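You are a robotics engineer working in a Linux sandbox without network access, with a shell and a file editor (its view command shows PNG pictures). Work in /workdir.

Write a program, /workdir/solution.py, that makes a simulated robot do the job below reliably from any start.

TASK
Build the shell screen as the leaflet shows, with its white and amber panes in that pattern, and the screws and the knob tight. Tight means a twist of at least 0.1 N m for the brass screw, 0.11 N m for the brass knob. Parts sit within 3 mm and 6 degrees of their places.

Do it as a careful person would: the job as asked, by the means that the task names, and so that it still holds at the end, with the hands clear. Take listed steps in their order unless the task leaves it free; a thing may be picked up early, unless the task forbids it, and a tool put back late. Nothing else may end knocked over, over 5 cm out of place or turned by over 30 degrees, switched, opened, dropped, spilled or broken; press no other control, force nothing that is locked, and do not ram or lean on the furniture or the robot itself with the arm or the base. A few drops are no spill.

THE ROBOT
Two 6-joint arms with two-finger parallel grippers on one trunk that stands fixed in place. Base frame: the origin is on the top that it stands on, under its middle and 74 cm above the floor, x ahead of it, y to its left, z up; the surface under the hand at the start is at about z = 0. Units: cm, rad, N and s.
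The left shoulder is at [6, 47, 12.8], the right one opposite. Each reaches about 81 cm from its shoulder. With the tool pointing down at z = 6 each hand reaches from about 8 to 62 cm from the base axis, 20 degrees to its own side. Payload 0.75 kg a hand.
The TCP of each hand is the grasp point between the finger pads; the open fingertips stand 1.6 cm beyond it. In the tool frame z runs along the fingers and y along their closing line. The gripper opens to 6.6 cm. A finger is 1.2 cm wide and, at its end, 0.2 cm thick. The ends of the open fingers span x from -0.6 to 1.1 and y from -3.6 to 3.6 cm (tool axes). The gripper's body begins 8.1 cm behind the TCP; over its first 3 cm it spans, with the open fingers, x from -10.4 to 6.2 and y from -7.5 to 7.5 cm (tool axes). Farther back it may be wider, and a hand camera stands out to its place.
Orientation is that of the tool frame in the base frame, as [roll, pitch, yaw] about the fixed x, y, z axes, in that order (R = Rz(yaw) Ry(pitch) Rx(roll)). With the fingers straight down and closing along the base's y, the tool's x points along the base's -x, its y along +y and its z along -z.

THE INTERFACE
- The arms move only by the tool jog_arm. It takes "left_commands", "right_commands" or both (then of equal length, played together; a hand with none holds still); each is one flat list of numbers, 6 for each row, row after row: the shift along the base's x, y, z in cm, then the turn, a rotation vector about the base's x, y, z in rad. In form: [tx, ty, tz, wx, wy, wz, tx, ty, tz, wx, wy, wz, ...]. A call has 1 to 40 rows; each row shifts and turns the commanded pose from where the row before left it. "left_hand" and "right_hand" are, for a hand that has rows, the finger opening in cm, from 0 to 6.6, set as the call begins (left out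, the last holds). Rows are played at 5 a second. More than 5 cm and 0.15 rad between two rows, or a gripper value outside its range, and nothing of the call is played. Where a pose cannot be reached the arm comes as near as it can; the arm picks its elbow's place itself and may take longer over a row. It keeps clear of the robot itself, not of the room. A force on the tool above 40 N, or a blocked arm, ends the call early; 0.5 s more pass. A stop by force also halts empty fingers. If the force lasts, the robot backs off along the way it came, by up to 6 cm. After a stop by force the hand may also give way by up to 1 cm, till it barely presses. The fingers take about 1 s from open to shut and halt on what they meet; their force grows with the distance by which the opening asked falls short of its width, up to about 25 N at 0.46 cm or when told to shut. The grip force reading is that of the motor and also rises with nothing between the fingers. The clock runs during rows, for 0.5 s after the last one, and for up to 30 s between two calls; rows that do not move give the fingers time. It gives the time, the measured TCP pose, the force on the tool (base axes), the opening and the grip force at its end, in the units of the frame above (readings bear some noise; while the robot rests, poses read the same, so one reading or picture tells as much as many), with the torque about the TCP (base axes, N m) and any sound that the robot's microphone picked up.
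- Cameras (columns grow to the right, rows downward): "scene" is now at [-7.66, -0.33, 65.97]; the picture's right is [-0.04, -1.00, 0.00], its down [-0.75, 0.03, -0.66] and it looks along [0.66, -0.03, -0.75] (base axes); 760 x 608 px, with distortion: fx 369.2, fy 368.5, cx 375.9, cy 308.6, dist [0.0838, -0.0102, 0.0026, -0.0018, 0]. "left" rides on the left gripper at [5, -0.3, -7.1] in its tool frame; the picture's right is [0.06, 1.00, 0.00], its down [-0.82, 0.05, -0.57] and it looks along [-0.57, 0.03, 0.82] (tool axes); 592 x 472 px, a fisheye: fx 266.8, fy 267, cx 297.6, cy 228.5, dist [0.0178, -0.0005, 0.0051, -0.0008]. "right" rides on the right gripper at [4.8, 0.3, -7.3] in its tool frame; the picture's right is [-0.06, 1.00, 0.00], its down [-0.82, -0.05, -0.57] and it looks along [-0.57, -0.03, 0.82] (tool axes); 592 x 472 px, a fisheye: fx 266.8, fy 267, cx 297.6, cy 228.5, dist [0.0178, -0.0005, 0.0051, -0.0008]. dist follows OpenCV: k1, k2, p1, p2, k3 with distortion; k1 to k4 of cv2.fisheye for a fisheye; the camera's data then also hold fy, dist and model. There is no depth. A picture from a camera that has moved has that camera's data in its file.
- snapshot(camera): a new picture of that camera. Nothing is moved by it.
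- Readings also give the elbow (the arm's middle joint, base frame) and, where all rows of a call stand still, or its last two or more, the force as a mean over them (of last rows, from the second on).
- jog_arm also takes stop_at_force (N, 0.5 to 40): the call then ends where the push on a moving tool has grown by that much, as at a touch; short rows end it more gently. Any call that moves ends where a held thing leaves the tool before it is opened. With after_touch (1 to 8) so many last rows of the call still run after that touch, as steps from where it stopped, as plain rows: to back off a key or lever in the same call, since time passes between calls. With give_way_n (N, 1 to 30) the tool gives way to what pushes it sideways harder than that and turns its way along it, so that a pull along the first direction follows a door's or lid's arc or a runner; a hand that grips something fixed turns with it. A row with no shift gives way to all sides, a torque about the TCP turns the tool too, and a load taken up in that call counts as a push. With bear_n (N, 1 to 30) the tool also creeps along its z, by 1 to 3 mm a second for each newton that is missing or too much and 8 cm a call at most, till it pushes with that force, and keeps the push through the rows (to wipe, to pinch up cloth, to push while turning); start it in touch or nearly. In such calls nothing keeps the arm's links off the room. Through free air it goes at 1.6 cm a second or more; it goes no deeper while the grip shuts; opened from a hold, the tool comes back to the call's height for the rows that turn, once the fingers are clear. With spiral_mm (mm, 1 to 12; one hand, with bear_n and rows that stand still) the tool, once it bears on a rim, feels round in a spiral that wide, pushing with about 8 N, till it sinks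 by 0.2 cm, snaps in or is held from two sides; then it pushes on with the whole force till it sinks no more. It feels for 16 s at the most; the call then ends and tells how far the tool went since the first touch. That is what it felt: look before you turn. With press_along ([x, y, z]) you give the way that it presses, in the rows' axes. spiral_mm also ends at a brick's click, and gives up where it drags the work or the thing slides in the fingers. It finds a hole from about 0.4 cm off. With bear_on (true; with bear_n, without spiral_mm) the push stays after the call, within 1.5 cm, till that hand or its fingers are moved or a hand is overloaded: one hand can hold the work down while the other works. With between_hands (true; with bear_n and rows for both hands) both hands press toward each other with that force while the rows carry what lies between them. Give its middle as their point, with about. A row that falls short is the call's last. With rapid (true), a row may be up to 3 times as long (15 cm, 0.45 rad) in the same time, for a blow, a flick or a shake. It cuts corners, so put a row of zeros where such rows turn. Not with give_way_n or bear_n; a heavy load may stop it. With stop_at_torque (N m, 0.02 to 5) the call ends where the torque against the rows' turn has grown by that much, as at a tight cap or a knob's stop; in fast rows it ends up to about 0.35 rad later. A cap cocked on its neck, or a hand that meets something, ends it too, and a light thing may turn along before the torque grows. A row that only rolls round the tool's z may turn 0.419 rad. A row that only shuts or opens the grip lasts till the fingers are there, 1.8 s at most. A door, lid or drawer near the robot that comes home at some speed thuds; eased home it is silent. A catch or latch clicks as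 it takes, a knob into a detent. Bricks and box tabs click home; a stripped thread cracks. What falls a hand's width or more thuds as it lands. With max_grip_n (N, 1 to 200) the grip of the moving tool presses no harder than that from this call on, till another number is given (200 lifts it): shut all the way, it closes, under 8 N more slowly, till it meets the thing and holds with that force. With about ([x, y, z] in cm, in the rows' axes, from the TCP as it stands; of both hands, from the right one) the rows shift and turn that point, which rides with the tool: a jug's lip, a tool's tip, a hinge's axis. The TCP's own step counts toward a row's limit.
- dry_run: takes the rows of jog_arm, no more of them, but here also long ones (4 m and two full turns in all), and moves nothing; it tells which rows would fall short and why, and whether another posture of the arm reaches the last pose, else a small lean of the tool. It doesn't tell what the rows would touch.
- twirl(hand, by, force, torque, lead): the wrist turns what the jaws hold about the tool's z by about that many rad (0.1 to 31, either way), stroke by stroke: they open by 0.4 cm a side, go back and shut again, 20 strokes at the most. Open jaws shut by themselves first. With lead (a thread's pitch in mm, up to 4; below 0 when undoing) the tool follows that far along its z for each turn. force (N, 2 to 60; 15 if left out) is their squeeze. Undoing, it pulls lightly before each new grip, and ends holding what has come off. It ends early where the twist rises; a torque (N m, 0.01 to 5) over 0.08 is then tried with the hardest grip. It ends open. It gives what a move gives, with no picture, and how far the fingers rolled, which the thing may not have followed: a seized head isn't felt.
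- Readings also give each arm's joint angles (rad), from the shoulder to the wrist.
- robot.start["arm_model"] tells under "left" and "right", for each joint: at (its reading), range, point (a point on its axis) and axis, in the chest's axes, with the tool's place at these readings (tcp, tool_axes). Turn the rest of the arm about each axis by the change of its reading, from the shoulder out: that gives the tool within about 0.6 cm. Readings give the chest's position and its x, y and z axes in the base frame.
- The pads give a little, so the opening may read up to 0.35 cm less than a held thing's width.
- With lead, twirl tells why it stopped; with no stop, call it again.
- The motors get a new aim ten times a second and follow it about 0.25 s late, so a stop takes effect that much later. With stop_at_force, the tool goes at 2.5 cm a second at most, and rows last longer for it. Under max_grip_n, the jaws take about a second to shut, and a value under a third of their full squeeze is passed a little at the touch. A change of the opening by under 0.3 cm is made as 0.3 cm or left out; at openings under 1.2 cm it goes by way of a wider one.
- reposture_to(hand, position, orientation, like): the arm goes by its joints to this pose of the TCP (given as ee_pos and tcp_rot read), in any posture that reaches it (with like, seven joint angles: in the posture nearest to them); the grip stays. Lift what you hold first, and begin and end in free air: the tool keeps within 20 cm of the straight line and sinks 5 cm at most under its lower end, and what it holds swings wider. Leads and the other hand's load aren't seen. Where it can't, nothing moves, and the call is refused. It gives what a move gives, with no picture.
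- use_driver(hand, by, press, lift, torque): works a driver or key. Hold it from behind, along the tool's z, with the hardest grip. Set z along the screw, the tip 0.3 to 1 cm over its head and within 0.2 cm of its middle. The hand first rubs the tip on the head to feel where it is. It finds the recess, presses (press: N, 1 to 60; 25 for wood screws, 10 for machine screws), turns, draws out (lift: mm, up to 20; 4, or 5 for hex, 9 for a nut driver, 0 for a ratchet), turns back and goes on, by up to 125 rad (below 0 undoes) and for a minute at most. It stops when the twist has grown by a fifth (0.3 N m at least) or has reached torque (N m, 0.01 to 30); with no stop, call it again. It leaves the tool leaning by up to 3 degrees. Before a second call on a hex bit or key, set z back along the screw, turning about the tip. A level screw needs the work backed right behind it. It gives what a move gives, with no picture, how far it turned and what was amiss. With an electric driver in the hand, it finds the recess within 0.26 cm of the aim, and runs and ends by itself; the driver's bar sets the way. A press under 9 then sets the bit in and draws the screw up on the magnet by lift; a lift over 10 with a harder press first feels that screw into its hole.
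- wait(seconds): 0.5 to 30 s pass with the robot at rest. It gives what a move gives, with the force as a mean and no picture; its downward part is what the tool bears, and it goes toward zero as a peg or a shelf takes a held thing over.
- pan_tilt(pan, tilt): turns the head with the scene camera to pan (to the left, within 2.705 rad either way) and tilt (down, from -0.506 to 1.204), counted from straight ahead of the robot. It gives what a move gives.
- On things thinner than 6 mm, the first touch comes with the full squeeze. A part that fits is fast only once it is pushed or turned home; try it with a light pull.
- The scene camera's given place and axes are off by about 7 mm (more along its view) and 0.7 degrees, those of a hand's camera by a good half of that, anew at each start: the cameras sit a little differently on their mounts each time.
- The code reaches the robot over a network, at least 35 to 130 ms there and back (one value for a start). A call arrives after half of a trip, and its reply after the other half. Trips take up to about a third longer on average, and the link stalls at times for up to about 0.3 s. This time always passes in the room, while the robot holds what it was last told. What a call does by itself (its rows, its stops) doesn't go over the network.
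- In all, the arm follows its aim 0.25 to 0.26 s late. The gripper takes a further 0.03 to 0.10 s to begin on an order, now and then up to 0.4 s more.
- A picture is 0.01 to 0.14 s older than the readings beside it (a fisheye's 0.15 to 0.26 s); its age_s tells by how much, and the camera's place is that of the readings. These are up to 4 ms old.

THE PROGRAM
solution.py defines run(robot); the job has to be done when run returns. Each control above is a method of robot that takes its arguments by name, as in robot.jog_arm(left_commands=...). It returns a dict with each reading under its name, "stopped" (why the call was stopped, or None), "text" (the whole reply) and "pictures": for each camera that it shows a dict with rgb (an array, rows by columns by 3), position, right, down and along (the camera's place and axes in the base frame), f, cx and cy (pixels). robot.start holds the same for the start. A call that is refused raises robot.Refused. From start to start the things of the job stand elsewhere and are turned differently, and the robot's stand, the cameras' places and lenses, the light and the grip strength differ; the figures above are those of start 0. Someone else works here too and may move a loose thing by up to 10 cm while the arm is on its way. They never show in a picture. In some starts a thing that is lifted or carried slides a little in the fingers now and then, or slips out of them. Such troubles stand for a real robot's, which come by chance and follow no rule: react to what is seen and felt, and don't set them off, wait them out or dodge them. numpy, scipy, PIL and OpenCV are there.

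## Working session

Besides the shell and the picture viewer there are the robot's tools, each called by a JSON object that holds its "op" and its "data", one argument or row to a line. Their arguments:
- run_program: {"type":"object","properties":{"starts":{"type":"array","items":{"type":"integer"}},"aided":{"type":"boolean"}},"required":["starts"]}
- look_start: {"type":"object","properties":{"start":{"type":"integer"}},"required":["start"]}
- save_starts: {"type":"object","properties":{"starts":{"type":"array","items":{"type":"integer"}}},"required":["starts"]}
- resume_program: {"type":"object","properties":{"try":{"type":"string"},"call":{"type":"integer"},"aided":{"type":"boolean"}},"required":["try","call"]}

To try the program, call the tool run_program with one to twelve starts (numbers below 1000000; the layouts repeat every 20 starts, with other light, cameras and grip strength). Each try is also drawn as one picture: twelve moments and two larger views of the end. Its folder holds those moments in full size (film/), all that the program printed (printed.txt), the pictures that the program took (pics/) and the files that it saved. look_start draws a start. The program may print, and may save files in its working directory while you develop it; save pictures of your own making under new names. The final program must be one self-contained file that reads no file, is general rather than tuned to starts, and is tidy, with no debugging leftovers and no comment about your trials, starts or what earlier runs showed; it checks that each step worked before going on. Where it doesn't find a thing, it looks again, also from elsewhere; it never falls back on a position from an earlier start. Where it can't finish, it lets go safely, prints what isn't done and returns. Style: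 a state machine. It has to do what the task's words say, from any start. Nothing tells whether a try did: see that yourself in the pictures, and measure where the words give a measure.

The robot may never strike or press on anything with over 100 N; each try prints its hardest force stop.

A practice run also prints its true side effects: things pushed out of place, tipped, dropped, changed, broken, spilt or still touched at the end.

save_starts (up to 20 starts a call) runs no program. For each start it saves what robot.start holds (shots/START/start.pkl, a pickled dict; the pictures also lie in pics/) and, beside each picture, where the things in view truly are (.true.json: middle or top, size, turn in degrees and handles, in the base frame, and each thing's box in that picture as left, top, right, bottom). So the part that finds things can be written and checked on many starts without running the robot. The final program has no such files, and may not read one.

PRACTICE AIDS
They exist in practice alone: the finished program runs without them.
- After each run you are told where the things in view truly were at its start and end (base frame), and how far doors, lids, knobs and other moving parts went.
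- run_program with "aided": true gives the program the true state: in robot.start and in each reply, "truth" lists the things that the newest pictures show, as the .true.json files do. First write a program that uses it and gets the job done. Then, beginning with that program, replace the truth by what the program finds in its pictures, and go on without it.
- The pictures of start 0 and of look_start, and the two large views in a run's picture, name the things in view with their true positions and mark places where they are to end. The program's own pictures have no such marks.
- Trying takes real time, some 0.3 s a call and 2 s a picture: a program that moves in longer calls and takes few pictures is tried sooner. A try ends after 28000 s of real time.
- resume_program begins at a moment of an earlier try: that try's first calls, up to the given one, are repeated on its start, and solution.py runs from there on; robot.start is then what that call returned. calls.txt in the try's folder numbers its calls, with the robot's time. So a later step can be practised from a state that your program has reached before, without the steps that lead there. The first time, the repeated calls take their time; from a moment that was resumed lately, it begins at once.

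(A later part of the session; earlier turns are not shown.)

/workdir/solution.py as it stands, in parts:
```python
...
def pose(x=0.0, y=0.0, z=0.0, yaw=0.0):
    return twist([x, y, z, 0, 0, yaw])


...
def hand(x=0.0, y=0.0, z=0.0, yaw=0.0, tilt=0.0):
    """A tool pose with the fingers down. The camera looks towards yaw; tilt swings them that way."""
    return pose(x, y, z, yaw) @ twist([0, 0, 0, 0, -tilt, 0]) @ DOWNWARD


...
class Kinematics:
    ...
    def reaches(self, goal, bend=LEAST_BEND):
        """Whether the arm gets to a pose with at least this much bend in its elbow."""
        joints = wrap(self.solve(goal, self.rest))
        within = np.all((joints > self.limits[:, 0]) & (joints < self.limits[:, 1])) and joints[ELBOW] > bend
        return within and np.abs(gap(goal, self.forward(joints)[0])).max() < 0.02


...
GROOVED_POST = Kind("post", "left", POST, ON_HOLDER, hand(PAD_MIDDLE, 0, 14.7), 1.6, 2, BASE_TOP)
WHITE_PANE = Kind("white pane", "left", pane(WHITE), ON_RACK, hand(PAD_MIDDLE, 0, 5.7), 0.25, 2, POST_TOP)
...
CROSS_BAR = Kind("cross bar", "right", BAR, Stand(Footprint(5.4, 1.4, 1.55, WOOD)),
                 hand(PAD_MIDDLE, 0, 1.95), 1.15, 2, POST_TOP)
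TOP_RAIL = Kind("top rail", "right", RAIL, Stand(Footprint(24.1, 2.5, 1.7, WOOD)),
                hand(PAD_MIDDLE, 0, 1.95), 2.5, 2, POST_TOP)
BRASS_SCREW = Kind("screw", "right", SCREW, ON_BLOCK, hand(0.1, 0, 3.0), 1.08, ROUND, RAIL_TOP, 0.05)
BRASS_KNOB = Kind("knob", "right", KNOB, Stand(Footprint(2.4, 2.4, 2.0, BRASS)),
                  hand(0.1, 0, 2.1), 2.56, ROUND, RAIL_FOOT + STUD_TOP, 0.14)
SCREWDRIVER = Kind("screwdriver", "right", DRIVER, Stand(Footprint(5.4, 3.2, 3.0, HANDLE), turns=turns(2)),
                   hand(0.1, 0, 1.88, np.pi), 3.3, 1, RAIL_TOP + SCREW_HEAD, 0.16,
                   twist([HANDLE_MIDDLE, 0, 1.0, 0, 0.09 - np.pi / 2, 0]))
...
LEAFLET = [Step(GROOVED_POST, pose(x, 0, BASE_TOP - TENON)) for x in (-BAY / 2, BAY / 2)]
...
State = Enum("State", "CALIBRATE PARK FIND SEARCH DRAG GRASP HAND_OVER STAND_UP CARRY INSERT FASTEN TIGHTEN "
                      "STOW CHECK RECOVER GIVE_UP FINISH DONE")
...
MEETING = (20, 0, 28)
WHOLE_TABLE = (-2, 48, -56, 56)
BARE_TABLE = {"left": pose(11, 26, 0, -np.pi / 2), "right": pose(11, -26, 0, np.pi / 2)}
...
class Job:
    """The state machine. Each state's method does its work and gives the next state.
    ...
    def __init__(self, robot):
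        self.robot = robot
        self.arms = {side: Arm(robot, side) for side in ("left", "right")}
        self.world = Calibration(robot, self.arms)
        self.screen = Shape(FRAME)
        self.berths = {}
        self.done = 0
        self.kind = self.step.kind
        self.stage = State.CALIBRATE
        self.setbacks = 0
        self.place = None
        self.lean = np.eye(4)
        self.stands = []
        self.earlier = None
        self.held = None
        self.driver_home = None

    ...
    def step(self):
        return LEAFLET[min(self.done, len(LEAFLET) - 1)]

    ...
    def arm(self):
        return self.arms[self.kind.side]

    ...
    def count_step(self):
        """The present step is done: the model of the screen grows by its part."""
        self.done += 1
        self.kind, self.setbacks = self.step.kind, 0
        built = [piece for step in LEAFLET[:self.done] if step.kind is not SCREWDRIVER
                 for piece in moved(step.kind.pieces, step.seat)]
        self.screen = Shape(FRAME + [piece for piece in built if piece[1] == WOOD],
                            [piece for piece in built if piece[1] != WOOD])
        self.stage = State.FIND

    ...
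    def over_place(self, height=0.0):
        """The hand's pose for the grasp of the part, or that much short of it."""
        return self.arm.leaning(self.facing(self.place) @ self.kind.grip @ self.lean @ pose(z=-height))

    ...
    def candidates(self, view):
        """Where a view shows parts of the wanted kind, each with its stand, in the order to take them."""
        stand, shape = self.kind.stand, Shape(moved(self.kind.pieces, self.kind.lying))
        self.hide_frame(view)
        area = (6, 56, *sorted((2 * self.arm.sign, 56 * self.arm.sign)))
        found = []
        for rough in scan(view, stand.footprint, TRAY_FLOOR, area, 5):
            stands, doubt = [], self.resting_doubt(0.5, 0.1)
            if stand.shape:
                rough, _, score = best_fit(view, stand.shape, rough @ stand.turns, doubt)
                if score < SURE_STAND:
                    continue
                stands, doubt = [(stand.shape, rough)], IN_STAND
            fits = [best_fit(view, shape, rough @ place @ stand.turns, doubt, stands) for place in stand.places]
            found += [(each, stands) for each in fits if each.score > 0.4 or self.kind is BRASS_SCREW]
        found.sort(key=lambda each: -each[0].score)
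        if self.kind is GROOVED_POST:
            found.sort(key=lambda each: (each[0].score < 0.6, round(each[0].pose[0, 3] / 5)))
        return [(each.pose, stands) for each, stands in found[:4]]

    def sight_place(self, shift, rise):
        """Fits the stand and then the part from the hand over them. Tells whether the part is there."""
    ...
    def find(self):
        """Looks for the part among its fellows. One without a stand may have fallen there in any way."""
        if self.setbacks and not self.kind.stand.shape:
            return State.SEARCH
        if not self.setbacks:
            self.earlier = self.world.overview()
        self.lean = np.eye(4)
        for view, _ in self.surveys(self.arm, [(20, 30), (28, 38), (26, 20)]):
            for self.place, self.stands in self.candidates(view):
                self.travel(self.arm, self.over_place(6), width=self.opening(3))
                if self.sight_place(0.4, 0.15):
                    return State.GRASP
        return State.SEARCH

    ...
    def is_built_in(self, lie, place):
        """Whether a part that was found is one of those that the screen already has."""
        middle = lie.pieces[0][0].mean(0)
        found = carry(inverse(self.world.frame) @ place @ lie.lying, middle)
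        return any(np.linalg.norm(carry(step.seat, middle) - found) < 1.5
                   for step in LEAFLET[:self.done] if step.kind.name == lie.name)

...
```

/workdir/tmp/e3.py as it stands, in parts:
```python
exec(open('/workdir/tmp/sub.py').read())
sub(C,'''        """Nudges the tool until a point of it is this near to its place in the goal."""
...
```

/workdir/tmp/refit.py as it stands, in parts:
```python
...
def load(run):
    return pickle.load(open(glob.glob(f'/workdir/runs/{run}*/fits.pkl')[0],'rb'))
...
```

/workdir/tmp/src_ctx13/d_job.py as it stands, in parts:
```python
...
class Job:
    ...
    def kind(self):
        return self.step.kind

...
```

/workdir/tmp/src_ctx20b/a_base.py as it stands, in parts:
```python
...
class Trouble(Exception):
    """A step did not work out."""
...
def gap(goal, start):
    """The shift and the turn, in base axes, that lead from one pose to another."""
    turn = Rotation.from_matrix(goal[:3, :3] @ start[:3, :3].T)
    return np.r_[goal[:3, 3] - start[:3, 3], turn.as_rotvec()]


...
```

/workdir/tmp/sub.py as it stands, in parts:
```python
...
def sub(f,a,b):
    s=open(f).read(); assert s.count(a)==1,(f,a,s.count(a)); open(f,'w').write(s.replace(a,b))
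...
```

```bash
cd /workdir && sed -n 520,760p src/d_job.py; grep -n "def recover" -A42 src/d_job.py; grep -n "def scan" -A48 src/b_vision.py
```

```text
        pieces, screen = moved(lie.pieces, lie.lying), (self.screen, self.world.frame)
        length, width, height, material = lie.stand.footprint
        bounds = slab(length / 2 + 0.3, width / 2 + 0.3, 0, height + 0.1)[0]
        corners = np.concatenate([each for each, _ in pieces]).clip(bounds[0], bounds[-1])
        clues = [clue, *((view, likeness(view.rgb, material)) for view in views)]
        place, score = rummage(clues, corners, spot, 0.1 if lie.twist else 0.45, screen)
        doubt = lie_doubt(lie, 0.25, 0.25, 0.3)
        for view in views:
            found = fit(view, Shape(pieces), place, doubt, [screen])
            place, doubt, score = found.pose, found.covariance + 4 * VIEW_MISMATCH, score + found.score / len(views)
        return score, lie, place

    def is_built_in(self, lie, place):
        """Whether a part that was found is one of those that the screen already has."""
        middle = lie.pieces[0][0].mean(0)
        found = carry(inverse(self.world.frame) @ place @ lie.lying, middle)
        return any(np.linalg.norm(carry(step.seat, middle) - found) < 1.5
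                   for step in LEAFLET[:self.done] if step.kind.name == lie.name)

    def has_room(self, tool, half):
        """Whether the hand, opened by half to each side, reaches a pose and stays clear of the screen."""
        x, y, z = carry(inverse(tool) @ self.world.frame, self.screen.points).T
        body = (z < -7.5) & (x > -11) & (x < 6.8) & (np.abs(y) < half + 4.8)
        fingers = (np.abs(x) < 1.7 - 0.3 * z) & (np.abs(y) < half + 1.2 - 0.45 * z) & (z < FINGERTIP) & (z > -8)
        return not (body | fingers).any() and self.arm.chain.reaches(tool) and self.arm.can_go(tool)

    def plan_grasp(self, lie, place):
        """Chooses the straightest grasp with room for the part in a lie at a place. Tells whether there is one.

        Leaning fingers touch a thin part with their low corners only, so these go to its middle.
        """
        if lie is SCREWDRIVER and self.kind.side == "left":
            lie = DRIVER_BY_SHAFT
        if lie.twist or (not lie.toppled and tilt_of(place) < 0.12):
            place = levelled(place)
        self.kind = lie._replace(side=self.kind.side, stand=Stand(lie.stand.footprint), symmetry=1)
        self.place, self.stands = place, []
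        half, height, plans = self.opening(2) / 2, lie.stand.footprint.height, []
        for turned, (sideways, forwards) in itertools.product(place @ turns(min(lie.symmetry, 8)), LEANS):
            contact = FINGER_END @ pose(0.45 * np.sign(forwards) * (height < 0.5))
            lean = FINGER_END @ twist([0, 0, -abs(sideways) * half, sideways, -forwards, 0]) @ inverse(contact)
            tool = self.facing(turned) @ lie.grip @ lean
            roll = abs(wrap(heading(tool @ DOWNWARD) - self.arm.bearing(place)))
            allowed = abs(sideways) * half < 0.36 * height if lie.toppled else sideways == forwards == 0
            if allowed and abs(tool[2, 1]) < 0.4 and tilt_of(tool) < 1:
                cost = np.hypot(sideways, forwards) + 0.7 * tilt_of(tool) + abs(tool[2, 1]) + 0.05 * roll
                plans.append((cost, tool, turned, lean))
        for _, tool, turned, lean in sorted(plans, key=lambda plan: plan[0]):
            if self.has_room(tool, half):
                self.place, self.lean = turned, lean
                return True
        return False

    def look_round(self, spot):
        """Three views of a spot from high up, by the hand on that side of the frame."""
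        self.kind = self.kind._replace(side="left" if carry(inverse(self.world.frame), spot)[1] > 0 else "right")
        arm, middle = self.arm, pose(max(spot[0], 14), spot[1])
        self.withdraw(self.helper)
        for x, y in ((2, -7), (-7, 0), (2, 7)):
            goals = [middle @ pose(yaw=arm.bearing(middle)) @ hand(x - back, y, CLEAR_HEIGHT) for back in range(15)]
            self.travel(arm, next(filter(arm.chain.reaches, goals), arm.tool), width=WIDE_OPEN)
            yield arm.look()

    def approach(self, ways, on_frame):
        """Goes over the part if one of some ways (lie, place) leaves room. The frame makes way unless it lies on it."""
        room = any(self.plan_grasp(*way) for way in ways)
        if not on_frame and not (room and np.allclose(self.lean, np.eye(4))):
            self.berth(self.helper.side)
            room = any(self.plan_grasp(*way) for way in ways)
        if room:
            self.travel(self.arm, self.over_place(6), width=self.opening(3))
        return room

    def close_in(self, spot, clue):
        """Looks at a spot from high up and from near. Gives the state that deals with the part, if it is there."""
        views = list(self.look_round(spot))
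        fits = sorted((self.locate(lie, spot, clue, views) for lie in LIES[self.kind.name]), key=lambda each: -each[0])
        best, lie, place = fits[0]
        if best < 0.8 or self.is_built_in(lie, place):
            return None
        edges = np.abs(carry(inverse(self.world.frame) @ place @ lie.lying, Shape(lie.pieces).points))
        on_frame = ((edges[:, :2] < (12.5, 5)).all(1) & (edges[:, 2] > 1.8)).any()
        ways = [(way, each @ turn) for score, way, each in fits if score > best - 0.12 for turn in way.stand.turns]
        if self.approach(ways, on_frame):
            found, way = self.best_lie(self.arm.look(), self.place, 0.3, 0.4)
            if found.score < self.least_score() and not on_frame:
                return None
            if found.score > self.least_score() and self.approach([(way, found.pose)], on_frame):
                return State.GRASP
        self.kind, self.place = lie._replace(side=self.kind.side), place
        return State.DRAG if (edges[:, :2] < (16, 8)).all(1).any() else None

    def suspects(self):
        """Spots where the part may be, each with its clue: the view and the map of hints that point there.

        First come those where the head's view has changed since the part was fetched, and its last place.
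        """
        footprint = LIES[self.kind.name][0].stand.footprint
        size = max(footprint[:3])
        self.withdraw_both()
        view = self.world.overview()
        for arm in self.arms.values():
            view.hide(carry(arm.tool, box(-12, 7, -9, 9, -40, 3)[0]))
        hints = novelty(self.earlier, view) * (0.25 + 0.75 * likeness(view.rgb, footprint.material))
        x, y, plan = top_view(view, hints, WHOLE_TABLE, 1)
        plan = cv2.GaussianBlur(plan, (0, 0), 0.2 * size / CELL)
        spots = [np.array([x[peak], y[peak], 1]) for peak in peaks(x, y, plan, 0.03, size / 2 + 2, 3)]
        for spot in spots + ([] if self.place is None else [self.place[:3, 3]]):
            yield spot, (view, cv2.dilate(hints, np.ones((3, 3))))
        for arm in self.arms.values():
            self.withdraw_both()
            for view, _ in self.surveys(arm, [(12, 20), (28, 20), (22, 36)]):
                self.hide_frame(view)
                fits = [self.best_lie(view, place, 0.5, 0.3)[0]
                        for place in scan(view, footprint, TRAY_FLOOR / 2, WHOLE_TABLE, 6)]
                for found in sorted(fits, key=lambda each: -each.score)[:3]:
                    if found.score > 0.4:
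                        yield found.pose[:3, 3], (view, likeness(view.rgb, footprint.material))

    def search(self):
        """Looks all over the table for the part."""
        self.stage = State.SEARCH
        for spot, clue in self.suspects():
            if state := self.close_in(spot, clue):
                return state
        self.stage = State.FIND
        raise Trouble(f"no {self.kind.name} is to be found")

    def drag(self):
        """Wipes the part off the frame with shut fingers, which slant as long as they are near the screen."""
        arm, frame = self.arm, self.world.frame
        edges = carry(inverse(frame) @ self.place @ self.kind.lying, Shape(self.kind.pieces).points) * [1, arm.sign, 1]
        x, start, z = edges[edges[:, 1] >= min(1.2, np.median(edges[:, 1]))].mean(0)
        z = max(z + min(self.kind.stand.footprint[:3]) / 2, BASE_TOP) + 1.5
        way = [frame @ twist([x, y * arm.sign, z, min(0, 0.1 * y - 0.65) * arm.sign, 0, 0]) @ DOWNWARD
               @ inverse(FINGER_END)
               for y in max(start - 0.5, 1.3) + np.linspace(0, np.clip(6 - edges[:, 1].min(), 3, 8), 20)]
        self.travel(arm, raised(pose(*3 * arm.sign * frame[:3, 1]) @ way[0], 3), width=0)
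        arm.move(way[0], step=1)
        arm.bear_down(4, way)
        arm.move(raised(arm.tool, 4), step=1)
        raise Trouble(f"the {self.kind.name} lay where the hand has no room")

    # ----- Taking a part

    def slip_doubt(self):
        """How the held part may have shifted in the fingers, as a covariance in its own axes."""
        to_part = adjoint(inverse(self.held) @ pose(z=1))
        lengthwise = 0.03 if self.step.kind is BRASS_SCREW and not self.kind.toppled else 0.1
        angles = (0.02, 0.03, 0.03) if self.step.kind is SCREWDRIVER else (0.015, 0.03, 0.01)
        return to_part @ spread(0.12, 0.03, lengthwise, *angles) @ to_part.T

    def trace_held(self, views, guesses, doubt):
        """Fits the held part in views, each of which refines the last. Gives its pose and the scores."""
        scores = []
        for view in views:
            found = best_fit(view, Shape(self.kind.pieces), guesses, doubt, [(self.screen, self.world.frame)])
            scores.append(found.score)
            if found.score > SEEN:
                guesses = [found.pose]
                doubt = self.slip_doubt() if self.step.kind is SCREWDRIVER else found.covariance + VIEW_MISMATCH
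        return guesses[0], scores

    def find_held(self, *views):
        """Finds the part in the fingers. Unless all views agree, it may have slid down or turned.

        The screwdriver's handle is not quite round, so its shaft in the first view has the last word.
        A screw that is held by its shank is hidden by the fingers.
        """
        if self.step.kind is BRASS_SCREW and self.kind.toppled:
            return
        tool, doubt, driver = self.arm.tool, self.slip_doubt(), self.step.kind is SCREWDRIVER
        place, scores = self.trace_held(views, [tool @ self.held], doubt)
        if min(scores) < 0.55:
            swings = [swung(self.held, swing) for swing in np.arange(-0.2, 1.9, 0.2) if driver]
            rival, rival_scores = self.trace_held(views[::-1], tool @ [self.held, *swings], 12 * doubt)
            if sum(rival_scores) > sum(scores) + 0.25 * (len(views) - 1) or max(scores) < SEEN:
                place, scores = rival, rival_scores
        if max(scores) < SEEN:
            raise Trouble(f"the {self.kind.name} is not as it was in the fingers")
        if driver:
            found = fit(views[0], Shape(SHAFT, DRIVER), place, doubt / 2, [(self.screen, self.world.frame)])
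            place = found.pose if found.score > 0.5 else place
        self.held = inverse(tool) @ place

    def grasp(self):
        """Takes the part from above. For a toppled one the fingertips go down to the floor, or to its underside.

        Every other attempt opens the fingers less, as a neighbour may lie close.
        """
        arm, kind = self.arm, self.kind
        arm.move(self.over_place(3), width=self.opening(2 - self.setbacks % 2))
        if not self.sight_place(0.2, 0.08):
            raise Trouble(f"the {kind.name} is gone")
        goal = self.over_place()
        arm.move(goal @ pose(z=-0.8), step=1)
        arm.move(goal, step=0.6)
        arm.settle(goal, sideways=0.1, upward=0.15)
        force = LIGHT_GRIP if kind.thickness > 5 else FULL_GRIP
        if kind.toppled and self.place[2, 3] < TRAY_FLOOR + 0.4:
            arm.bear_down(6, [goal] * 8, width=0, max_grip_n=force)
        elif kind.toppled:
            arm.move(goal @ pose(z=HOVER + 0.2), step=0.3, touching=True)
        miss = untwist(inverse(self.facing(self.place) @ kind.grip @ FINGER_END) @ arm.tool @ FINGER_END)
        arm.grip(0, force)
        if not grips(arm, kind):
            raise Trouble(f"the fingers missed the {kind.name}")
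        tool = kind.grip @ FINGER_END @ twist(miss * [1, 0, 1, 0, 1, 0]) @ inverse(FINGER_END)
        self.held = inverse(tool) @ kind.lying
        self.stage = State.CARRY
        if self.step.kind is SCREWDRIVER:
            self.stage = State.STOW if self.step.seat is None else State.STAND_UP
            self.driver_home = self.place if self.driver_home is None else self.driver_home
        if kind.toppled:
            self.stage = State.HAND_OVER
        arm.move(raised(arm.tool, 4), step=1)
        self.find_held(arm.look())
        return self.stage if kind is self.step.kind else State.PARK

    def put_down(self):
        """Sets the held part down at its place and lets go of it."""
        goal = self.facing(self.place) @ self.kind.grip
        lowest = carry(goal @ self.held, Shape(self.kind.pieces).points)[:, 2].min()
        goal = raised(goal, max(0, self.place[2, 3] + 0.2 - lowest))
        self.travel(self.arm, raised(goal, 3), self.kind.entry + 2.4 + self.held[2, 3])
        self.arm.move(goal, step=0.6, touching=True)
        self.let_go(State.SEARCH)

    def leave_room_for(self, grip):
        """Puts the held part down again unless the other hand can come in at about a right angle."""
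        if abs((self.held @ grip)[2, 2]) > 0.42:
            self.put_down()
            raise Trouble(f"the {self.kind.name} hung askew in the fingers")

    def hand_over(self):
        """The other hand takes a toppled part by its top. The two hands meet in a V, high over the frame."""
        giver, taker, kind = self.arm, self.helper, self.step.kind
        grip = hand(0, 0, HANDLE_MIDDLE + 0.3) if kind is SCREWDRIVER else kind.grip
        self.place = BARE_TABLE[giver.side]
        self.leave_room_for(grip)
        giving, taking = inverse(self.held), grip
1064:    def recover(self):
1065-        self.free_hands()
1066-        if self.stage is State.CALIBRATE:
1067-            return State.CALIBRATE
1068-        if self.stage in (State.FIND, State.SEARCH):
1069-            self.kind = self.step.kind
1070-        self.find_frame()
1071-        return State.SEARCH if self.stage is State.SEARCH else State.PARK
1072-
1073-    def give_up(self):
1074-        """Puts a held part back where it came from."""
1075-        self.free_hands()
1076-        if self.held is not None and self.step.kind is SCREWDRIVER and not self.kind.toppled:
1077-            self.lay_driver_down()
1078-        elif self.held is not None:
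1079-            self.put_down()
1080-        return State.FINISH
1081-
1082-    def finish(self):
1083-        self.withdraw_both()
1084-        return State.DONE
1085-
1086-
1087-def run(robot):
1088-    Job(robot).run()
262:def scan(view, footprint, floor, area, count):
263-    """Poses in an area where a low block may stand, the likeliest first."""
264-    length, width, height, material = footprint
265-    x, y, plan = top_view(view, likeness(view.rgb, material), area, floor + 0.6 * height)
266-    margin = 0.3 + 0.45 * height
267-    radius = np.ceil((np.hypot(length, width) / 2 + margin + 1.5) / CELL)
268-    kx, ky = np.meshgrid(*[np.arange(-radius, radius + 1) * CELL] * 2)
269-    yaws, scores = np.radians(np.arange(-90, 90, 4)), []
270-    for yaw in yaws:
271-        outside = np.maximum(np.abs(kx * np.cos(yaw) + ky * np.sin(yaw)) - length / 2,
272-                             np.abs(ky * np.cos(yaw) - kx * np.sin(yaw)) - width / 2)
273-        body, ring = above(0, outside, 0.1), above(outside, margin, 0.1) * above(margin + 0.8, outside, 0.1)
274-        scores.append(cv2.filter2D(plan, -1, body / body.sum() - 1.5 * ring / ring.sum()))
275-    best, turns = np.max(scores, 0), yaws[np.argmax(scores, 0)]
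276-    return [pose(x[peak], y[peak], floor, turns[peak])
277-            for peak in peaks(x, y, best, 0.15, max(length, width) / 2 + 0.5, count)]
278-
279-
280-def novelty(earlier, view):
281-    """How far each pixel differs from those about it in an earlier view, from 0 to 1."""
282-    old, new = (np.log(cv2.GaussianBlur(each.rgb, (0, 0), 0.7) + 25) for each in (earlier, view))
283-    near = np.ones((3, 3))
284-    return above(np.maximum(new - cv2.dilate(old, near), cv2.erode(old, near) - new).max(-1), 0.1, 0.02)
285-
286-
287-def silhouette_match(view, hints, hull, centres, turns, blur):
288-    """For each pose of a convex hull, how much of its silhouette bounds a hinted patch in a view, from 0 to 1."""
289-    points, tangents, faces = (each[::len(each) // 120 + 1] for each in (hull.points, hull.tangents, hull.faces))
290-    sights = np.einsum("kj,kji->ki", view.camera[:3, 3] - centres, turns)[:, None] - points
291-    which, index = np.nonzero(np.einsum("nfj,knj->knf", faces, sights).prod(2) < 0)
292-    outward = np.cross(tangents[index], sights[which, index])
293-    outward *= np.sign((outward * faces[index].sum(1)).sum(1, keepdims=True))
294-    probes = points[index] + np.multiply.outer((-blur, blur), outward / np.linalg.norm(outward, axis=1)[:, None])
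295-    pixels = view.project(np.einsum("nij,pnj->pni", turns[which], probes) + centres[which])
296-    softness = 0.6 * blur * view.focal[0] / np.linalg.norm(view.camera[:3, 3] - centres.mean(0))
297-    inside, outside = sample(cv2.GaussianBlur(np.dstack([np.log(view.rgb + 25), hints]), (0, 0), softness), pixels)
298-    contrast = np.linalg.norm((inside - outside)[:, :3], axis=1)
299-    match = np.sqrt(inside[:, 3]) * (1 - 0.25 * outside[:, 3]) * contrast / (contrast + 0.2)
300-    match = np.where(view.shows(pixels[0]), match, 0.2)
301-    return np.bincount(which, match, len(centres)) / np.maximum(np.bincount(which, None, len(centres)), 1)
302-
303-
304-def rummage(clues, corners, spot, tilt, obstacle):
305-    """Where the hull of some corners rests, perhaps raised and tilted by about so much. Gives a pose and a score.
306-
307-    A clue is a view with a map of hints. The first one, from afar, has the thing in line with the spot.
308-    The thing does not reach into the obstacle (shape, pose).
309-    """
310-    random, count = np.random.default_rng(0), 3000
```

```bash
cd /workdir && ls runs/064_start71 | head; grep -v "^  \|fit" runs/064_start71/printed.txt | tail -40 | cut -c1-200; cat tmp/fv.py; cat build.py
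```

```text
calls.txt
film
film.png
fits.pkl
pics
printed.txt
solution.py
states.pkl
== #815 t=1760 PARK step 17 knob frame (23.37,-2.91,-0.01|0.1,0.0,-17.5)
== #815 t=1760 FIND step 17 knob frame (23.37,-2.91,-0.01|0.1,0.0,-17.5)
== #837 t=1814 SEARCH step 17 knob frame (23.37,-2.91,-0.01|0.1,0.0,-17.5)
== #876 t=1897 GRASP step 17 knob frame (23.37,-2.91,-0.01|0.1,0.0,-17.5)
GRASP: the knob is gone
== #878 t=1899 RECOVER step 17 knob frame (23.37,-2.91,-0.01|0.1,0.0,-17.5)
== #882 t=1908 SEARCH step 17 knob frame (23.27,-2.93,-0.00|0.0,-0.0,-17.7)
== #923 t=1993 GRASP step 17 knob frame (23.27,-2.93,-0.00|0.0,-0.0,-17.7)
GRASP: the knob is gone
== #925 t=1995 RECOVER step 17 knob frame (23.27,-2.93,-0.00|0.0,-0.0,-17.7)
== #929 t=2004 SEARCH step 17 knob frame (23.27,-2.93,-0.00|0.0,-0.0,-17.7)
== #967 t=2081 GRASP step 17 knob frame (23.27,-2.93,-0.00|0.0,-0.0,-17.7)
GRASP: the knob is gone
== #969 t=2083 RECOVER step 17 knob frame (23.27,-2.93,-0.00|0.0,-0.0,-17.7)
== #973 t=2092 SEARCH step 17 knob frame (23.27,-2.93,-0.00|0.0,-0.0,-17.7)
== #1003 t=2152 GRASP step 17 knob frame (23.27,-2.93,-0.00|0.0,-0.0,-17.7)
GRASP: the knob is gone
== #1005 t=2153 RECOVER step 17 knob frame (23.27,-2.93,-0.00|0.0,-0.0,-17.7)
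== #1009 t=2163 SEARCH step 17 knob frame (23.26,-2.93,-0.00|0.0,-0.0,-17.7)
== #1039 t=2222 GRASP step 17 knob frame (23.26,-2.93,-0.00|0.0,-0.0,-17.7)
GRASP: the knob is gone
== #1041 t=2223 RECOVER step 17 knob frame (23.26,-2.93,-0.00|0.0,-0.0,-17.7)
== #1045 t=2232 SEARCH step 17 knob frame (23.27,-2.93,-0.00|0.0,-0.0,-17.7)
== #1075 t=2291 GRASP step 17 knob frame (23.27,-2.93,-0.00|0.0,-0.0,-17.7)
GRASP: the knob is gone
== #1077 t=2293 RECOVER step 17 knob frame (23.27,-2.93,-0.00|0.0,-0.0,-17.7)
== #1081 t=2302 SEARCH step 17 knob frame (23.27,-2.93,-0.00|0.0,-0.0,-17.7)
== #1111 t=2361 GRASP step 17 knob frame (23.27,-2.93,-0.00|0.0,-0.0,-17.7)
GRASP: the knob is gone
== #1113 t=2363 RECOVER step 17 knob frame (23.27,-2.93,-0.00|0.0,-0.0,-17.7)
== #1117 t=2372 SEARCH step 17 knob frame (23.27,-2.93,-0.00|0.0,-0.0,-17.7)
== #1147 t=2430 GRASP step 17 knob frame (23.27,-2.93,-0.00|0.0,-0.0,-17.7)
GRASP: the knob is gone
== #1149 t=2432 RECOVER step 17 knob frame (23.27,-2.93,-0.00|0.0,-0.0,-17.7)
== #1153 t=2441 SEARCH step 17 knob frame (23.27,-2.93,-0.00|0.0,-0.0,-17.7)
== #1183 t=2500 GRASP step 17 knob frame (23.27,-2.93,-0.00|0.0,-0.0,-17.7)
GRASP: the knob is gone
== #1185 t=2502 GIVE_UP step 17 knob frame (23.27,-2.93,-0.00|0.0,-0.0,-17.7)
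== #1188 t=2511 FINISH step 17 knob frame (23.27,-2.93,-0.00|0.0,-0.0,-17.7)
calls 1188 real 3059
"""fv.py RUN n1 n2 ... [-z zoom] [-c cols] [--raw] [--crop x0,y0,x1,y1 (rotated coords)] : pictures with fits"""
import sys,pickle,glob,cv2,numpy as np,argparse
p=argparse.ArgumentParser();p.add_argument('run');p.add_argument('n',type=int,nargs='+');p.add_argument('-z',type=float,default=1);p.add_argument('-c',type=int,default=3);p.add_argument('--raw',action='store_true');p.add_argument('--both',action='store_true');p.add_argument('--crop');p.add_argument('-g',type=float,default=1);a=p.parse_args()
pics,log=pickle.load(open(glob.glob(f'/workdir/runs/{a.run}*/fits.pkl')[0],'rb'))
out=[]
for n in a.n:
  for raw in ((1,0) if a.both else (a.raw,)):
    q=pics[n]; im=cv2.imdecode(q["rgb"],1).copy(); h,w=im.shape[:2]; fish=q['model']=='fisheye'
    im=(255*(im/255.)**(1/a.g)).astype(np.uint8)
    if fish: im=im[::-1,::-1]
    x0,y0,x1,y1=map(int,a.crop.split(',')) if a.crop else (0,0,w,h)
    im=cv2.resize(np.ascontiguousarray(im[y0:y1,x0:x1]),None,fx=a.z,fy=a.z,interpolation=cv2.INTER_CUBIC)
    if not raw:
      for g,f,s in q['marks']:
        for pts,c in ((f,(0,255,0) if s>.5 else (255,0,255)),):
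            if fish: pts=[w-1,h-1]-pts
            for x,y in ((pts-[x0,y0]+.5)*a.z-.5).round().astype(int): cv2.circle(im,(int(x),int(y)),1 if a.z>2.5 else 0,c,-1)
    cv2.putText(im,str(n),(3,14),0,.5,(0,255,255),1); out.append(im)
H=max(i.shape[0] for i in out);W=max(i.shape[1] for i in out);c=min(a.c,len(out))
M=np.zeros((H*((len(out)+c-1)//c),W*c,3),np.uint8)
for i,im in enumerate(out): M[i//c*H:i//c*H+im.shape[0],i%c*W:i%c*W+im.shape[1]]=im
cv2.imwrite('/workdir/tmp/a.png',M[...,::-1])
#!/usr/bin/env python3
"""build.py [-u UNTIL] [-r RUN CALL] [-x extra.py] [-f]"""
import argparse,pickle,base64,zlib,glob
p=argparse.ArgumentParser();p.add_argument('-u',type=int,default=99);p.add_argument('-r',nargs=2);p.add_argument('-x');p.add_argument('-f',action='store_true');a=p.parse_args()
rd=lambda f:open('/workdir/src/'+f).read()
s='\n\n'.join(rd(f).rstrip('\n')+'\n' for f in ['a_base.py','b_vision.py','c_arm.py','d_job.py'])
if not a.f:
    res=None
    if a.r:
        st=pickle.load(open(glob.glob(f'/workdir/runs/{a.r[0]}*/states.pkl')[0],'rb')); n,b,*e=st[int(a.r[1])]
        pics=pickle.load(open(glob.glob(f'/workdir/runs/{a.r[0]}*/fits.pkl')[0],'rb'))[0]
        k=e[0] if e else max([k for k,v in st.items() if v[0]=='find' and k<=int(a.r[1])] or [-9])+1
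        pic=None
        if k in pics:
            q={x:y for x,y in pics[k].items() if x in ('model','f','fy','cx','cy','dist')}; q['dist']=[float(v) for v in q['dist']]; q['rgb']=pics[k]['rgb'].tobytes()
            pic=base64.b64encode(pickle.dumps((k,q))).decode()
        res=(int(a.r[1]),n,base64.b64encode(zlib.compress(b)).decode(),pic); print('resume at',n,'earlier',k,pic and q['model'])
    s+=rd('dev.py')+f'_UNTIL = {a.u}\n_RESUME = {res!r}\n'+rd('x2.py')+(rd(a.x) if a.x else '')
open('/workdir/solution.py','w').write(s); compile(s,'solution.py','exec')
```

```bash
cd /workdir && grep -n "def reaches" -A10 src/*.py | grep -v "^src/x" | cut -d- -f3- | head -14; grep -n "def leaning" -A14 src/c_arm.py; grep -n "    def move" -A40 src/c_arm.py; grep -n "def top_view" -A12 src/b_vision.py; cat src/t_search.py; ls tmp | head -80
```

```text
src/c_arm.py:53:    def reaches(self, goal, bend=LEAST_BEND):
        """Whether the arm gets to a pose with at least this much bend in its elbow."""
        joints = wrap(self.solve(goal, self.rest))
        within = np.all((joints > self.limits[:, 0]) & (joints < self.limits[:, 1])) and joints[ELBOW] > bend
        return within and np.abs(gap(goal, self.forward(joints)[0])).max() < 0.02


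class Arm:
    """Moves one arm to true poses. It allows for the joints' offsets, sag and friction."""

    SLACK = np.array([0.6, 1.5, 1.5, 1, 1, 2]) * 1e-3
97:    def leaning(self, goal, point=(0, 0, 0), bend=LEAST_BEND):
98-        """A pose, leant outwards about a point of the tool as far as it takes to come within reach."""
99-        pivot = pose(*carry(goal, point), self.bearing(goal))
100-        leant = (pivot @ twist([0, 0, 0, 0, -lean, 0]) @ inverse(pivot) @ goal for lean in np.arange(0, 0.3, 0.015))
101-        return next((each for each in leant if self.chain.reaches(each, bend)), goal)
102-
103-    def _jog(self, aims, width=None, **options):
104-        """Plays aims, one a row. Tells why the robot stopped early, if it did."""
105-        rows = list(map(gap, aims, [self.aim, *aims]))
106-        if width is not None:
107-            options[f"{self.side}_hand"] = float(width)
108-        reply = self.robot.jog_arm(**{f"{self.side}_commands": np.ravel(rows).tolist()}, **options)
109-        self._read(reply)
110-        self.aim = aims[-1]
111-        short = "out of reach" in reply["text"]
201:    def move(self, *goals, step=3.0, **options):
202-        legs = zip((self.tool, *goals), goals)
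203-        self.follow([target for start, goal in legs for target in self._glide(start, goal, step)], **options)
204-
205-    def settle(self, goal, point=(0, 0, 0), sideways=0.08, upward=0.3):
206-        """Nudges the tool until a point of it is this near to its place in the goal, or nearly if the joints stick."""
207-        for slack in np.linspace(1, 2.25, 6):
208-            miss = carry(goal, point) - carry(self.tool, point)
209-            turn = np.linalg.norm(gap(goal, self.tool)[3:])
210-            if np.hypot(*miss[:2]) < slack * sideways and abs(miss[2]) < slack * upward and turn < 0.02:
211-                return
212-            self.move(goal, step=0.6)
213-        if (carry(self.tool, point) - carry(goal, point))[2] > upward + 0.2:
214-            raise Trouble(f"something is under the {self.side} hand")
215-
216-    def can_go(self, goal):
217-        """Whether the robot finds that the tool gets to a pose, well clear of the robot's own body."""
218-        way = list(self._glide(self.tool, pose(*-0.4 * direction(self.bearing(goal)), -0.7) @ goal, 4))
219-        rows = np.ravel(list(map(gap, way, [self.tool, *way]))[:40])
220-        return "every row is in reach" in self.robot.dry_run(**{f"{self.side}_commands": rows.tolist()})["text"]
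221-
222-    def bear_down(self, force, way, **options):
223-        """Goes down till it pushes with a force, and keeps that push along a way, whatever its height."""
224-        aims = [nudged(self.aim, gap(each, way[0])) for each in way]
225-        for rows, more in ((aims[:1] * 15, {}), (aims, options)):
226-            if why := self._jog(rows, bear_n=force, press_along=[0, 0, -1], **more):
227-                raise Trouble(f"the {self.side} arm was stopped: {why}")
228-        self.guess_aim()
229-
230-    def grip(self, width, force=FULL_GRIP):
231-        self._jog([self.aim] * 7, width, max_grip_n=force)
232-
233-    def roll(self, to, step, point=(0, 0, 0), **options):
234-        """Rolls the wrist to a clockwise angle, about a point of the tool. Tells whether a twist stopped it."""
235-        turn = to + self.sign * self.joints[ROLL]
236-        angles = np.linspace(0, turn, min(40, int(abs(turn) / step) + 1) + 1)
237-        aims = [self.aim @ pose(*point, angle) @ inverse(pose(*point)) for angle in angles[1:]]
238-        why = self._jog((aims + aims[-1:] * 3)[:40], **options)
239-        if why and "torque" not in why and "left the tool" not in why:
240-            raise Trouble(f"the {self.side} arm was stopped: {why}")
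241-        return bool(why) and "torque" in why
246:def top_view(view, image, area, height):
247-    """A grid over an area (x0, x1, y0, y1) at a height, and what a map of the view has there."""
248-    x, y = np.meshgrid(np.arange(area[0], area[1], CELL), np.arange(area[2], area[3], CELL))
249-    pixels = view.project(np.stack([x, y, np.full_like(x, height)], -1))
250-    return x, y, sample(image, pixels) * view.shows(pixels)
251-
252-
253-def peaks(x, y, values, least, apart, count):
254-    """The highest cells of a grid that are this far apart."""
255-    for _ in range(count):
256-        peak = np.unravel_index(values.argmax(), values.shape)
257-        if values[peak] > least:
258-            yield peak
import pickle,json,time,sys
exec(open('a_base.py').read()+open('b_vision.py').read())
np.set_printoptions(precision=2,suppress=True,linewidth=200)
slots=[pose(0,4*(i-2.5)) for i in range(6)]
K={'screen frame':(Footprint(24.5,9.2,2.9,WOOD),0,Shape(FRAME),(10,50,-20,20),1),
'top rail':(Footprint(24.1,2.5,1.7,WOOD),.4,Shape(RAIL),(10,52,-50,-8),1),
'cross bar':(Footprint(5.4,1.4,1.55,WOOD),.4,Shape(BAR),(10,52,-50,-8),3),
'brass knob':(Footprint(2.4,2.4,2.0,BRASS),.4,Shape(KNOB),(10,52,-50,-8),1),
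'brass screw':(Footprint(6.6,2.8,.9,PINE),.4,Shape(BLOCK+both_ends(moved(SCREW,pose(1.745)))),(10,52,-50,-8),1),
'grooved post':(Footprint(3.7,4,1.9,PINE),.4,Shape(HOLDER+moved(POST,pose(z=.08))),(10,52,8,50),2),
'pane':(Footprint(7.85,23.2,1.5,PINE),.4,Shape(RACK,[p for s in slots for p in moved(pane(HOLE),s)]),(10,52,8,50),1)}
for n,(fp,z,sh,area,cnt) in K.items():
  if len(sys.argv)>1 and n not in sys.argv[1:]: continue
  print(n); t0=time.time()
  for k in range(20):
    s=pickle.load(open(f'../shots/{k}/start.pkl','rb')); tr=json.load(open(f'../shots/{k}/pics/000_scene.true.json'))['things']
    p=s['pictures']['scene']; v=View(p,camera_pose(p))
    X=np.array([t['centre'][:2] for t in tr if n in t['name']])
    if n in('pane','brass screw'): X=X.mean(0,keepdims=True)
    o=[]
    for c in search(v,fp,z,area,cnt+2):
        f=fit(v,sh,c,spread(.4,.4,.3,.012,.012,.06 if fp.length<10 else .03))
        d=np.linalg.norm(X-f.pose[:2,3],axis=1).min(); o.append(f'{d:5.1f}/{f.score:.2f}')
    print(k,*o,end=' | ' if k%4<3 else '\n')
  print(time.time()-t0)
a.png
after.png
at.png
b.png
b_near.png
b_top.png
cases.py
check_cases.pkl
chk.py
col.py
col2.py
d0.py
d1.py
d2.py
d3.py
d4.py
d5.py
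d6.py
d7.py
drag1.png
drag2.png
drag3.png
drv.pkl
drv.py
e1.py
e2.py
e20.py
e21.py
e22.py
e3.py
e_in.png
e_top.png
f_diag.png
f_low.png
f_mort.png
f_side.png
f_side_hi.png
face.py
face2.py
face3.py
face4.py
fing.pkl
fing.py
fing2.py
fv.py
geo.py
grip.png
grip_front.png
grip_side.png
grip_side_shut.png
he.py
head.py
held_test.py
id.py
id2.py
id3.py
j0.png
j1.png
j10.png
j11.png
j12.png
j13.png
j2.png
j3.png
j4.png
j5.png
j6.png
j7.png
j8.png
j9.png
k1.py
k2.py
k3.py
k4.py
kcal.pkl
kcal.py
kcal2.py
kin0.py
l_diag.png
l_top.png
```

```bash
cd /workdir && cat > tmp/e30.py <<'EOF'
exec(open('/workdir/tmp/sub.py').read())
sub(J,'WHOLE_TABLE = (-2, 48, -56, 56)','FAR_OUT = 64\nWHOLE_TABLE = (-2, FAR_OUT, -FAR_OUT, FAR_OUT)')
sub(J,'''        """Where a view shows parts of the wanted kind, each with its stand, in the order to take them."""
''','''        """Where a view shows parts of the wanted kind, each with its stand, in the order to take them.

        The far edges of the table are left to a hand's views.
        """
''')
sub(J,'''        area = (6, 56, *sorted((2 * self.arm.sign, 56 * self.arm.sign)))
''','''        extent = FAR_OUT if view.fisheye else 56
        area = (6, extent, *sorted((2 * self.arm.sign, extent * self.arm.sign)))
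''')
sub(J,'''[(20, 30), (28, 38), (26, 20)]):
            for self.place, self.stands in self.candidates(view):
''','''[(20, 30), (28, 38), (26, 20), (42, 44)]):
            for self.place, self.stands in self.candidates(view):
                if not self.arm.chain.reaches(self.over_place(6)):
                    continue
''')
sub(J,'''[(12, 20), (28, 20), (22, 36)]):''','''[(12, 20), (28, 20), (22, 36), (42, 44)]):''')
sub(J,'''        self.stands = []
        self.earlier = None
''','''        self.stands = []
        self.blanks = []
        self.earlier = None
''')
sub(J,'''        self.kind, self.setbacks = self.step.kind, 0
''','''        self.kind, self.setbacks, self.blanks = self.step.kind, 0, []
''')
sub(J,'''    def has_room(self, tool, half):''','''    def is_look_alike(self, place):
        """Whether the hand has twice come for the part at a place and not found it there."""
        return sum(np.linalg.norm(gap(blank, place)[:2]) < 3 for blank in self.blanks) > 1

    def has_room(self, tool, half):''')
sub(J,'''        if best < 0.8 or self.is_built_in(lie, place):''','''        if best < 0.8 or self.is_built_in(lie, place) or self.is_look_alike(place):''')
sub(J,'''        self.stage = State.FIND
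        raise Trouble(f"no {self.kind.name} is to be found")''','''        self.stage, self.blanks = State.FIND, []
        raise Trouble(f"no {self.kind.name} is to be found")''')
sub(J,'''        if not self.sight_place(0.2, 0.08):
''','''        if not self.sight_place(0.2, 0.08):
            self.blanks.append(self.place)
''')
EOF
python3 tmp/e30.py && ./build.py -f && awk 'length>120' solution.py && python3 tmp/unused.py; grep -n "^def gap" -A4 src/a_base.py
for r in runs/06[234]_*; do echo $r $(tail -1 $r/printed.txt) $(stat -c %y $r/solution.py | cut -c12-19) $(stat -c %y $r/printed.txt | cut -c12-19); done; nproc
```

```text
names ['FOREARM', '_']
attrs []
defs ['stow', 'fasten', 'tighten', '__init__', 'calibrate', 'give_up', 'find', 'recover', 'grasp', 'check', 'hand_over', 'drag', 'stand_up', 'finish', 'park', 'search']
59:def gap(goal, start):
60-    """The shift and the turn, in base axes, that lead from one pose to another."""
61-    turn = Rotation.from_matrix(goal[:3, :3] @ start[:3, :3].T)
62-    return np.r_[goal[:3, 3] - start[:3, 3], turn.as_rotvec()]
63-
runs/062_start39 calls 893 real 3479 01:31:52 02:29:52
runs/062_start40 calls 865 real 3249 01:32:22 02:26:31
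runs/062_start41 calls 998 real 3555 01:32:22 02:31:37
runs/062_start43 calls 952 real 3698 01:31:52 02:33:31
runs/062_start45 calls 1226 real 4640 01:31:52 02:49:13
runs/062_start47 calls 518 real 1569 01:31:52 01:58:02
runs/063_start48 calls 842 real 2564 02:56:27 03:39:12
runs/063_start49 calls 871 real 2623 02:56:54 03:40:38
runs/063_start55 calls 902 real 2712 02:56:27 03:41:40
runs/063_start56 calls 926 real 2778 02:56:28 03:42:47
runs/063_start58 calls 960 real 2904 02:56:53 03:45:18
runs/063_start62 calls 911 real 2835 02:56:28 03:43:44
runs/064_start63 calls 847 real 2542 03:50:55 04:33:17
runs/064_start67 calls 974 real 2835 03:50:39 04:37:55
runs/064_start70 calls 812 real 2407 03:50:39 04:30:47
runs/064_start71 calls 1188 real 3059 03:50:39 04:41:39
runs/064_start72 calls 955 real 2819 03:50:56 04:37:56
runs/064_start82 calls 947 real 2818 03:50:36 04:37:35
2
```

```bash
cd /workdir && cat > tmp/t30.py <<'EOF'
import pickle,sys,time,json,types
exec(open('/workdir/solution.py').read())
np.set_printoptions(precision=2,suppress=True,linewidth=200)
pics,log=pickle.load(open('/workdir/runs/064_start71/fits.pkl','rb'))
print({n:(pics[n]['model'],[k for k in pics[n] if k not in('rgb','marks')]) for n in (823,)})
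print([n for n in sorted(pics) if 815<n<840])
s=pickle.load(open('/workdir/shots/11/start.pkl','rb'))
class R:
    start=s
    Refused=Exception
job=Job(R())
for side,arm in job.arms.items():
    print(side,arm.chain.reaches(hand(42,44*arm.sign,26,0,0.1)))
job.done=len(LEAFLET)-1; job.kind=job.step.kind
for xy in ((58.6,-49.4),(56,-11),(30,-35),(63,-5)):
    job.place=pose(*xy,0.4); print(xy,job.arm.chain.reaches(job.over_place(6)),job.arm.chain.reaches(job.over_place()))
job.blanks=[pose(38,19.8),pose(38.5,19,0,2)]
print(job.is_look_alike(pose(38,20)),job.is_look_alike(pose(30,20)))
# normal places: is the hover pose within reach by the arm model?
names={'grooved post':GROOVED_POST,'pane':WHITE_PANE,'cross bar':CROSS_BAR,'top rail':TOP_RAIL,'brass screw':BRASS_SCREW,'brass knob':BRASS_KNOB,'driver':SCREWDRIVER}
bad=0;n=0
for k in range(20):
    for t in json.load(open(f'/workdir/shots/{k}/pics/000_scene.true.json'))['things']:
        for nm,kind in names.items():
            if nm in t['name'] and 'rack' not in t['name'] and 'centre' in t:
                job.kind=kind
                for yaw in (0,np.pi/2,np.pi,-np.pi/2):
                    job.place=pose(*t['centre'][:2],0.4,yaw); n+=1
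                    if not job.arm.chain.reaches(job.over_place(6)): bad+=1; print(k,t['name'],t['centre'],yaw)
print(n,bad)
EOF
timeout 100 python3 tmp/t30.py 2>&1 | tail -40
```

```text
{823: ('fisheye', ['position', 'right', 'down', 'along', 'f', 'cx', 'cy', 'fy', 'dist', 'model', 'age_s', 'camera'])}
[816, 817, 819, 821, 823, 825, 827, 829, 831, 833, 835, 837, 839]
left True
right True
(58.6, -49.4) True True
(56, -11) True True
(30, -35) True True
(63, -5) False False
True False
1200 0
```

```bash
cd /workdir && grep -n "FOREARM" solution.py; cp -r src tmp/src_ctx21a; cp solution.py tmp/final_a.py; grep -n "_UNTIL\|pickle\|truth\|open(" solution.py; wc -l solution.py
```

```text
576:WAIST, SHOULDER, ELBOW, FOREARM, WRIST, ROLL = range(6)
2028 solution.py
```

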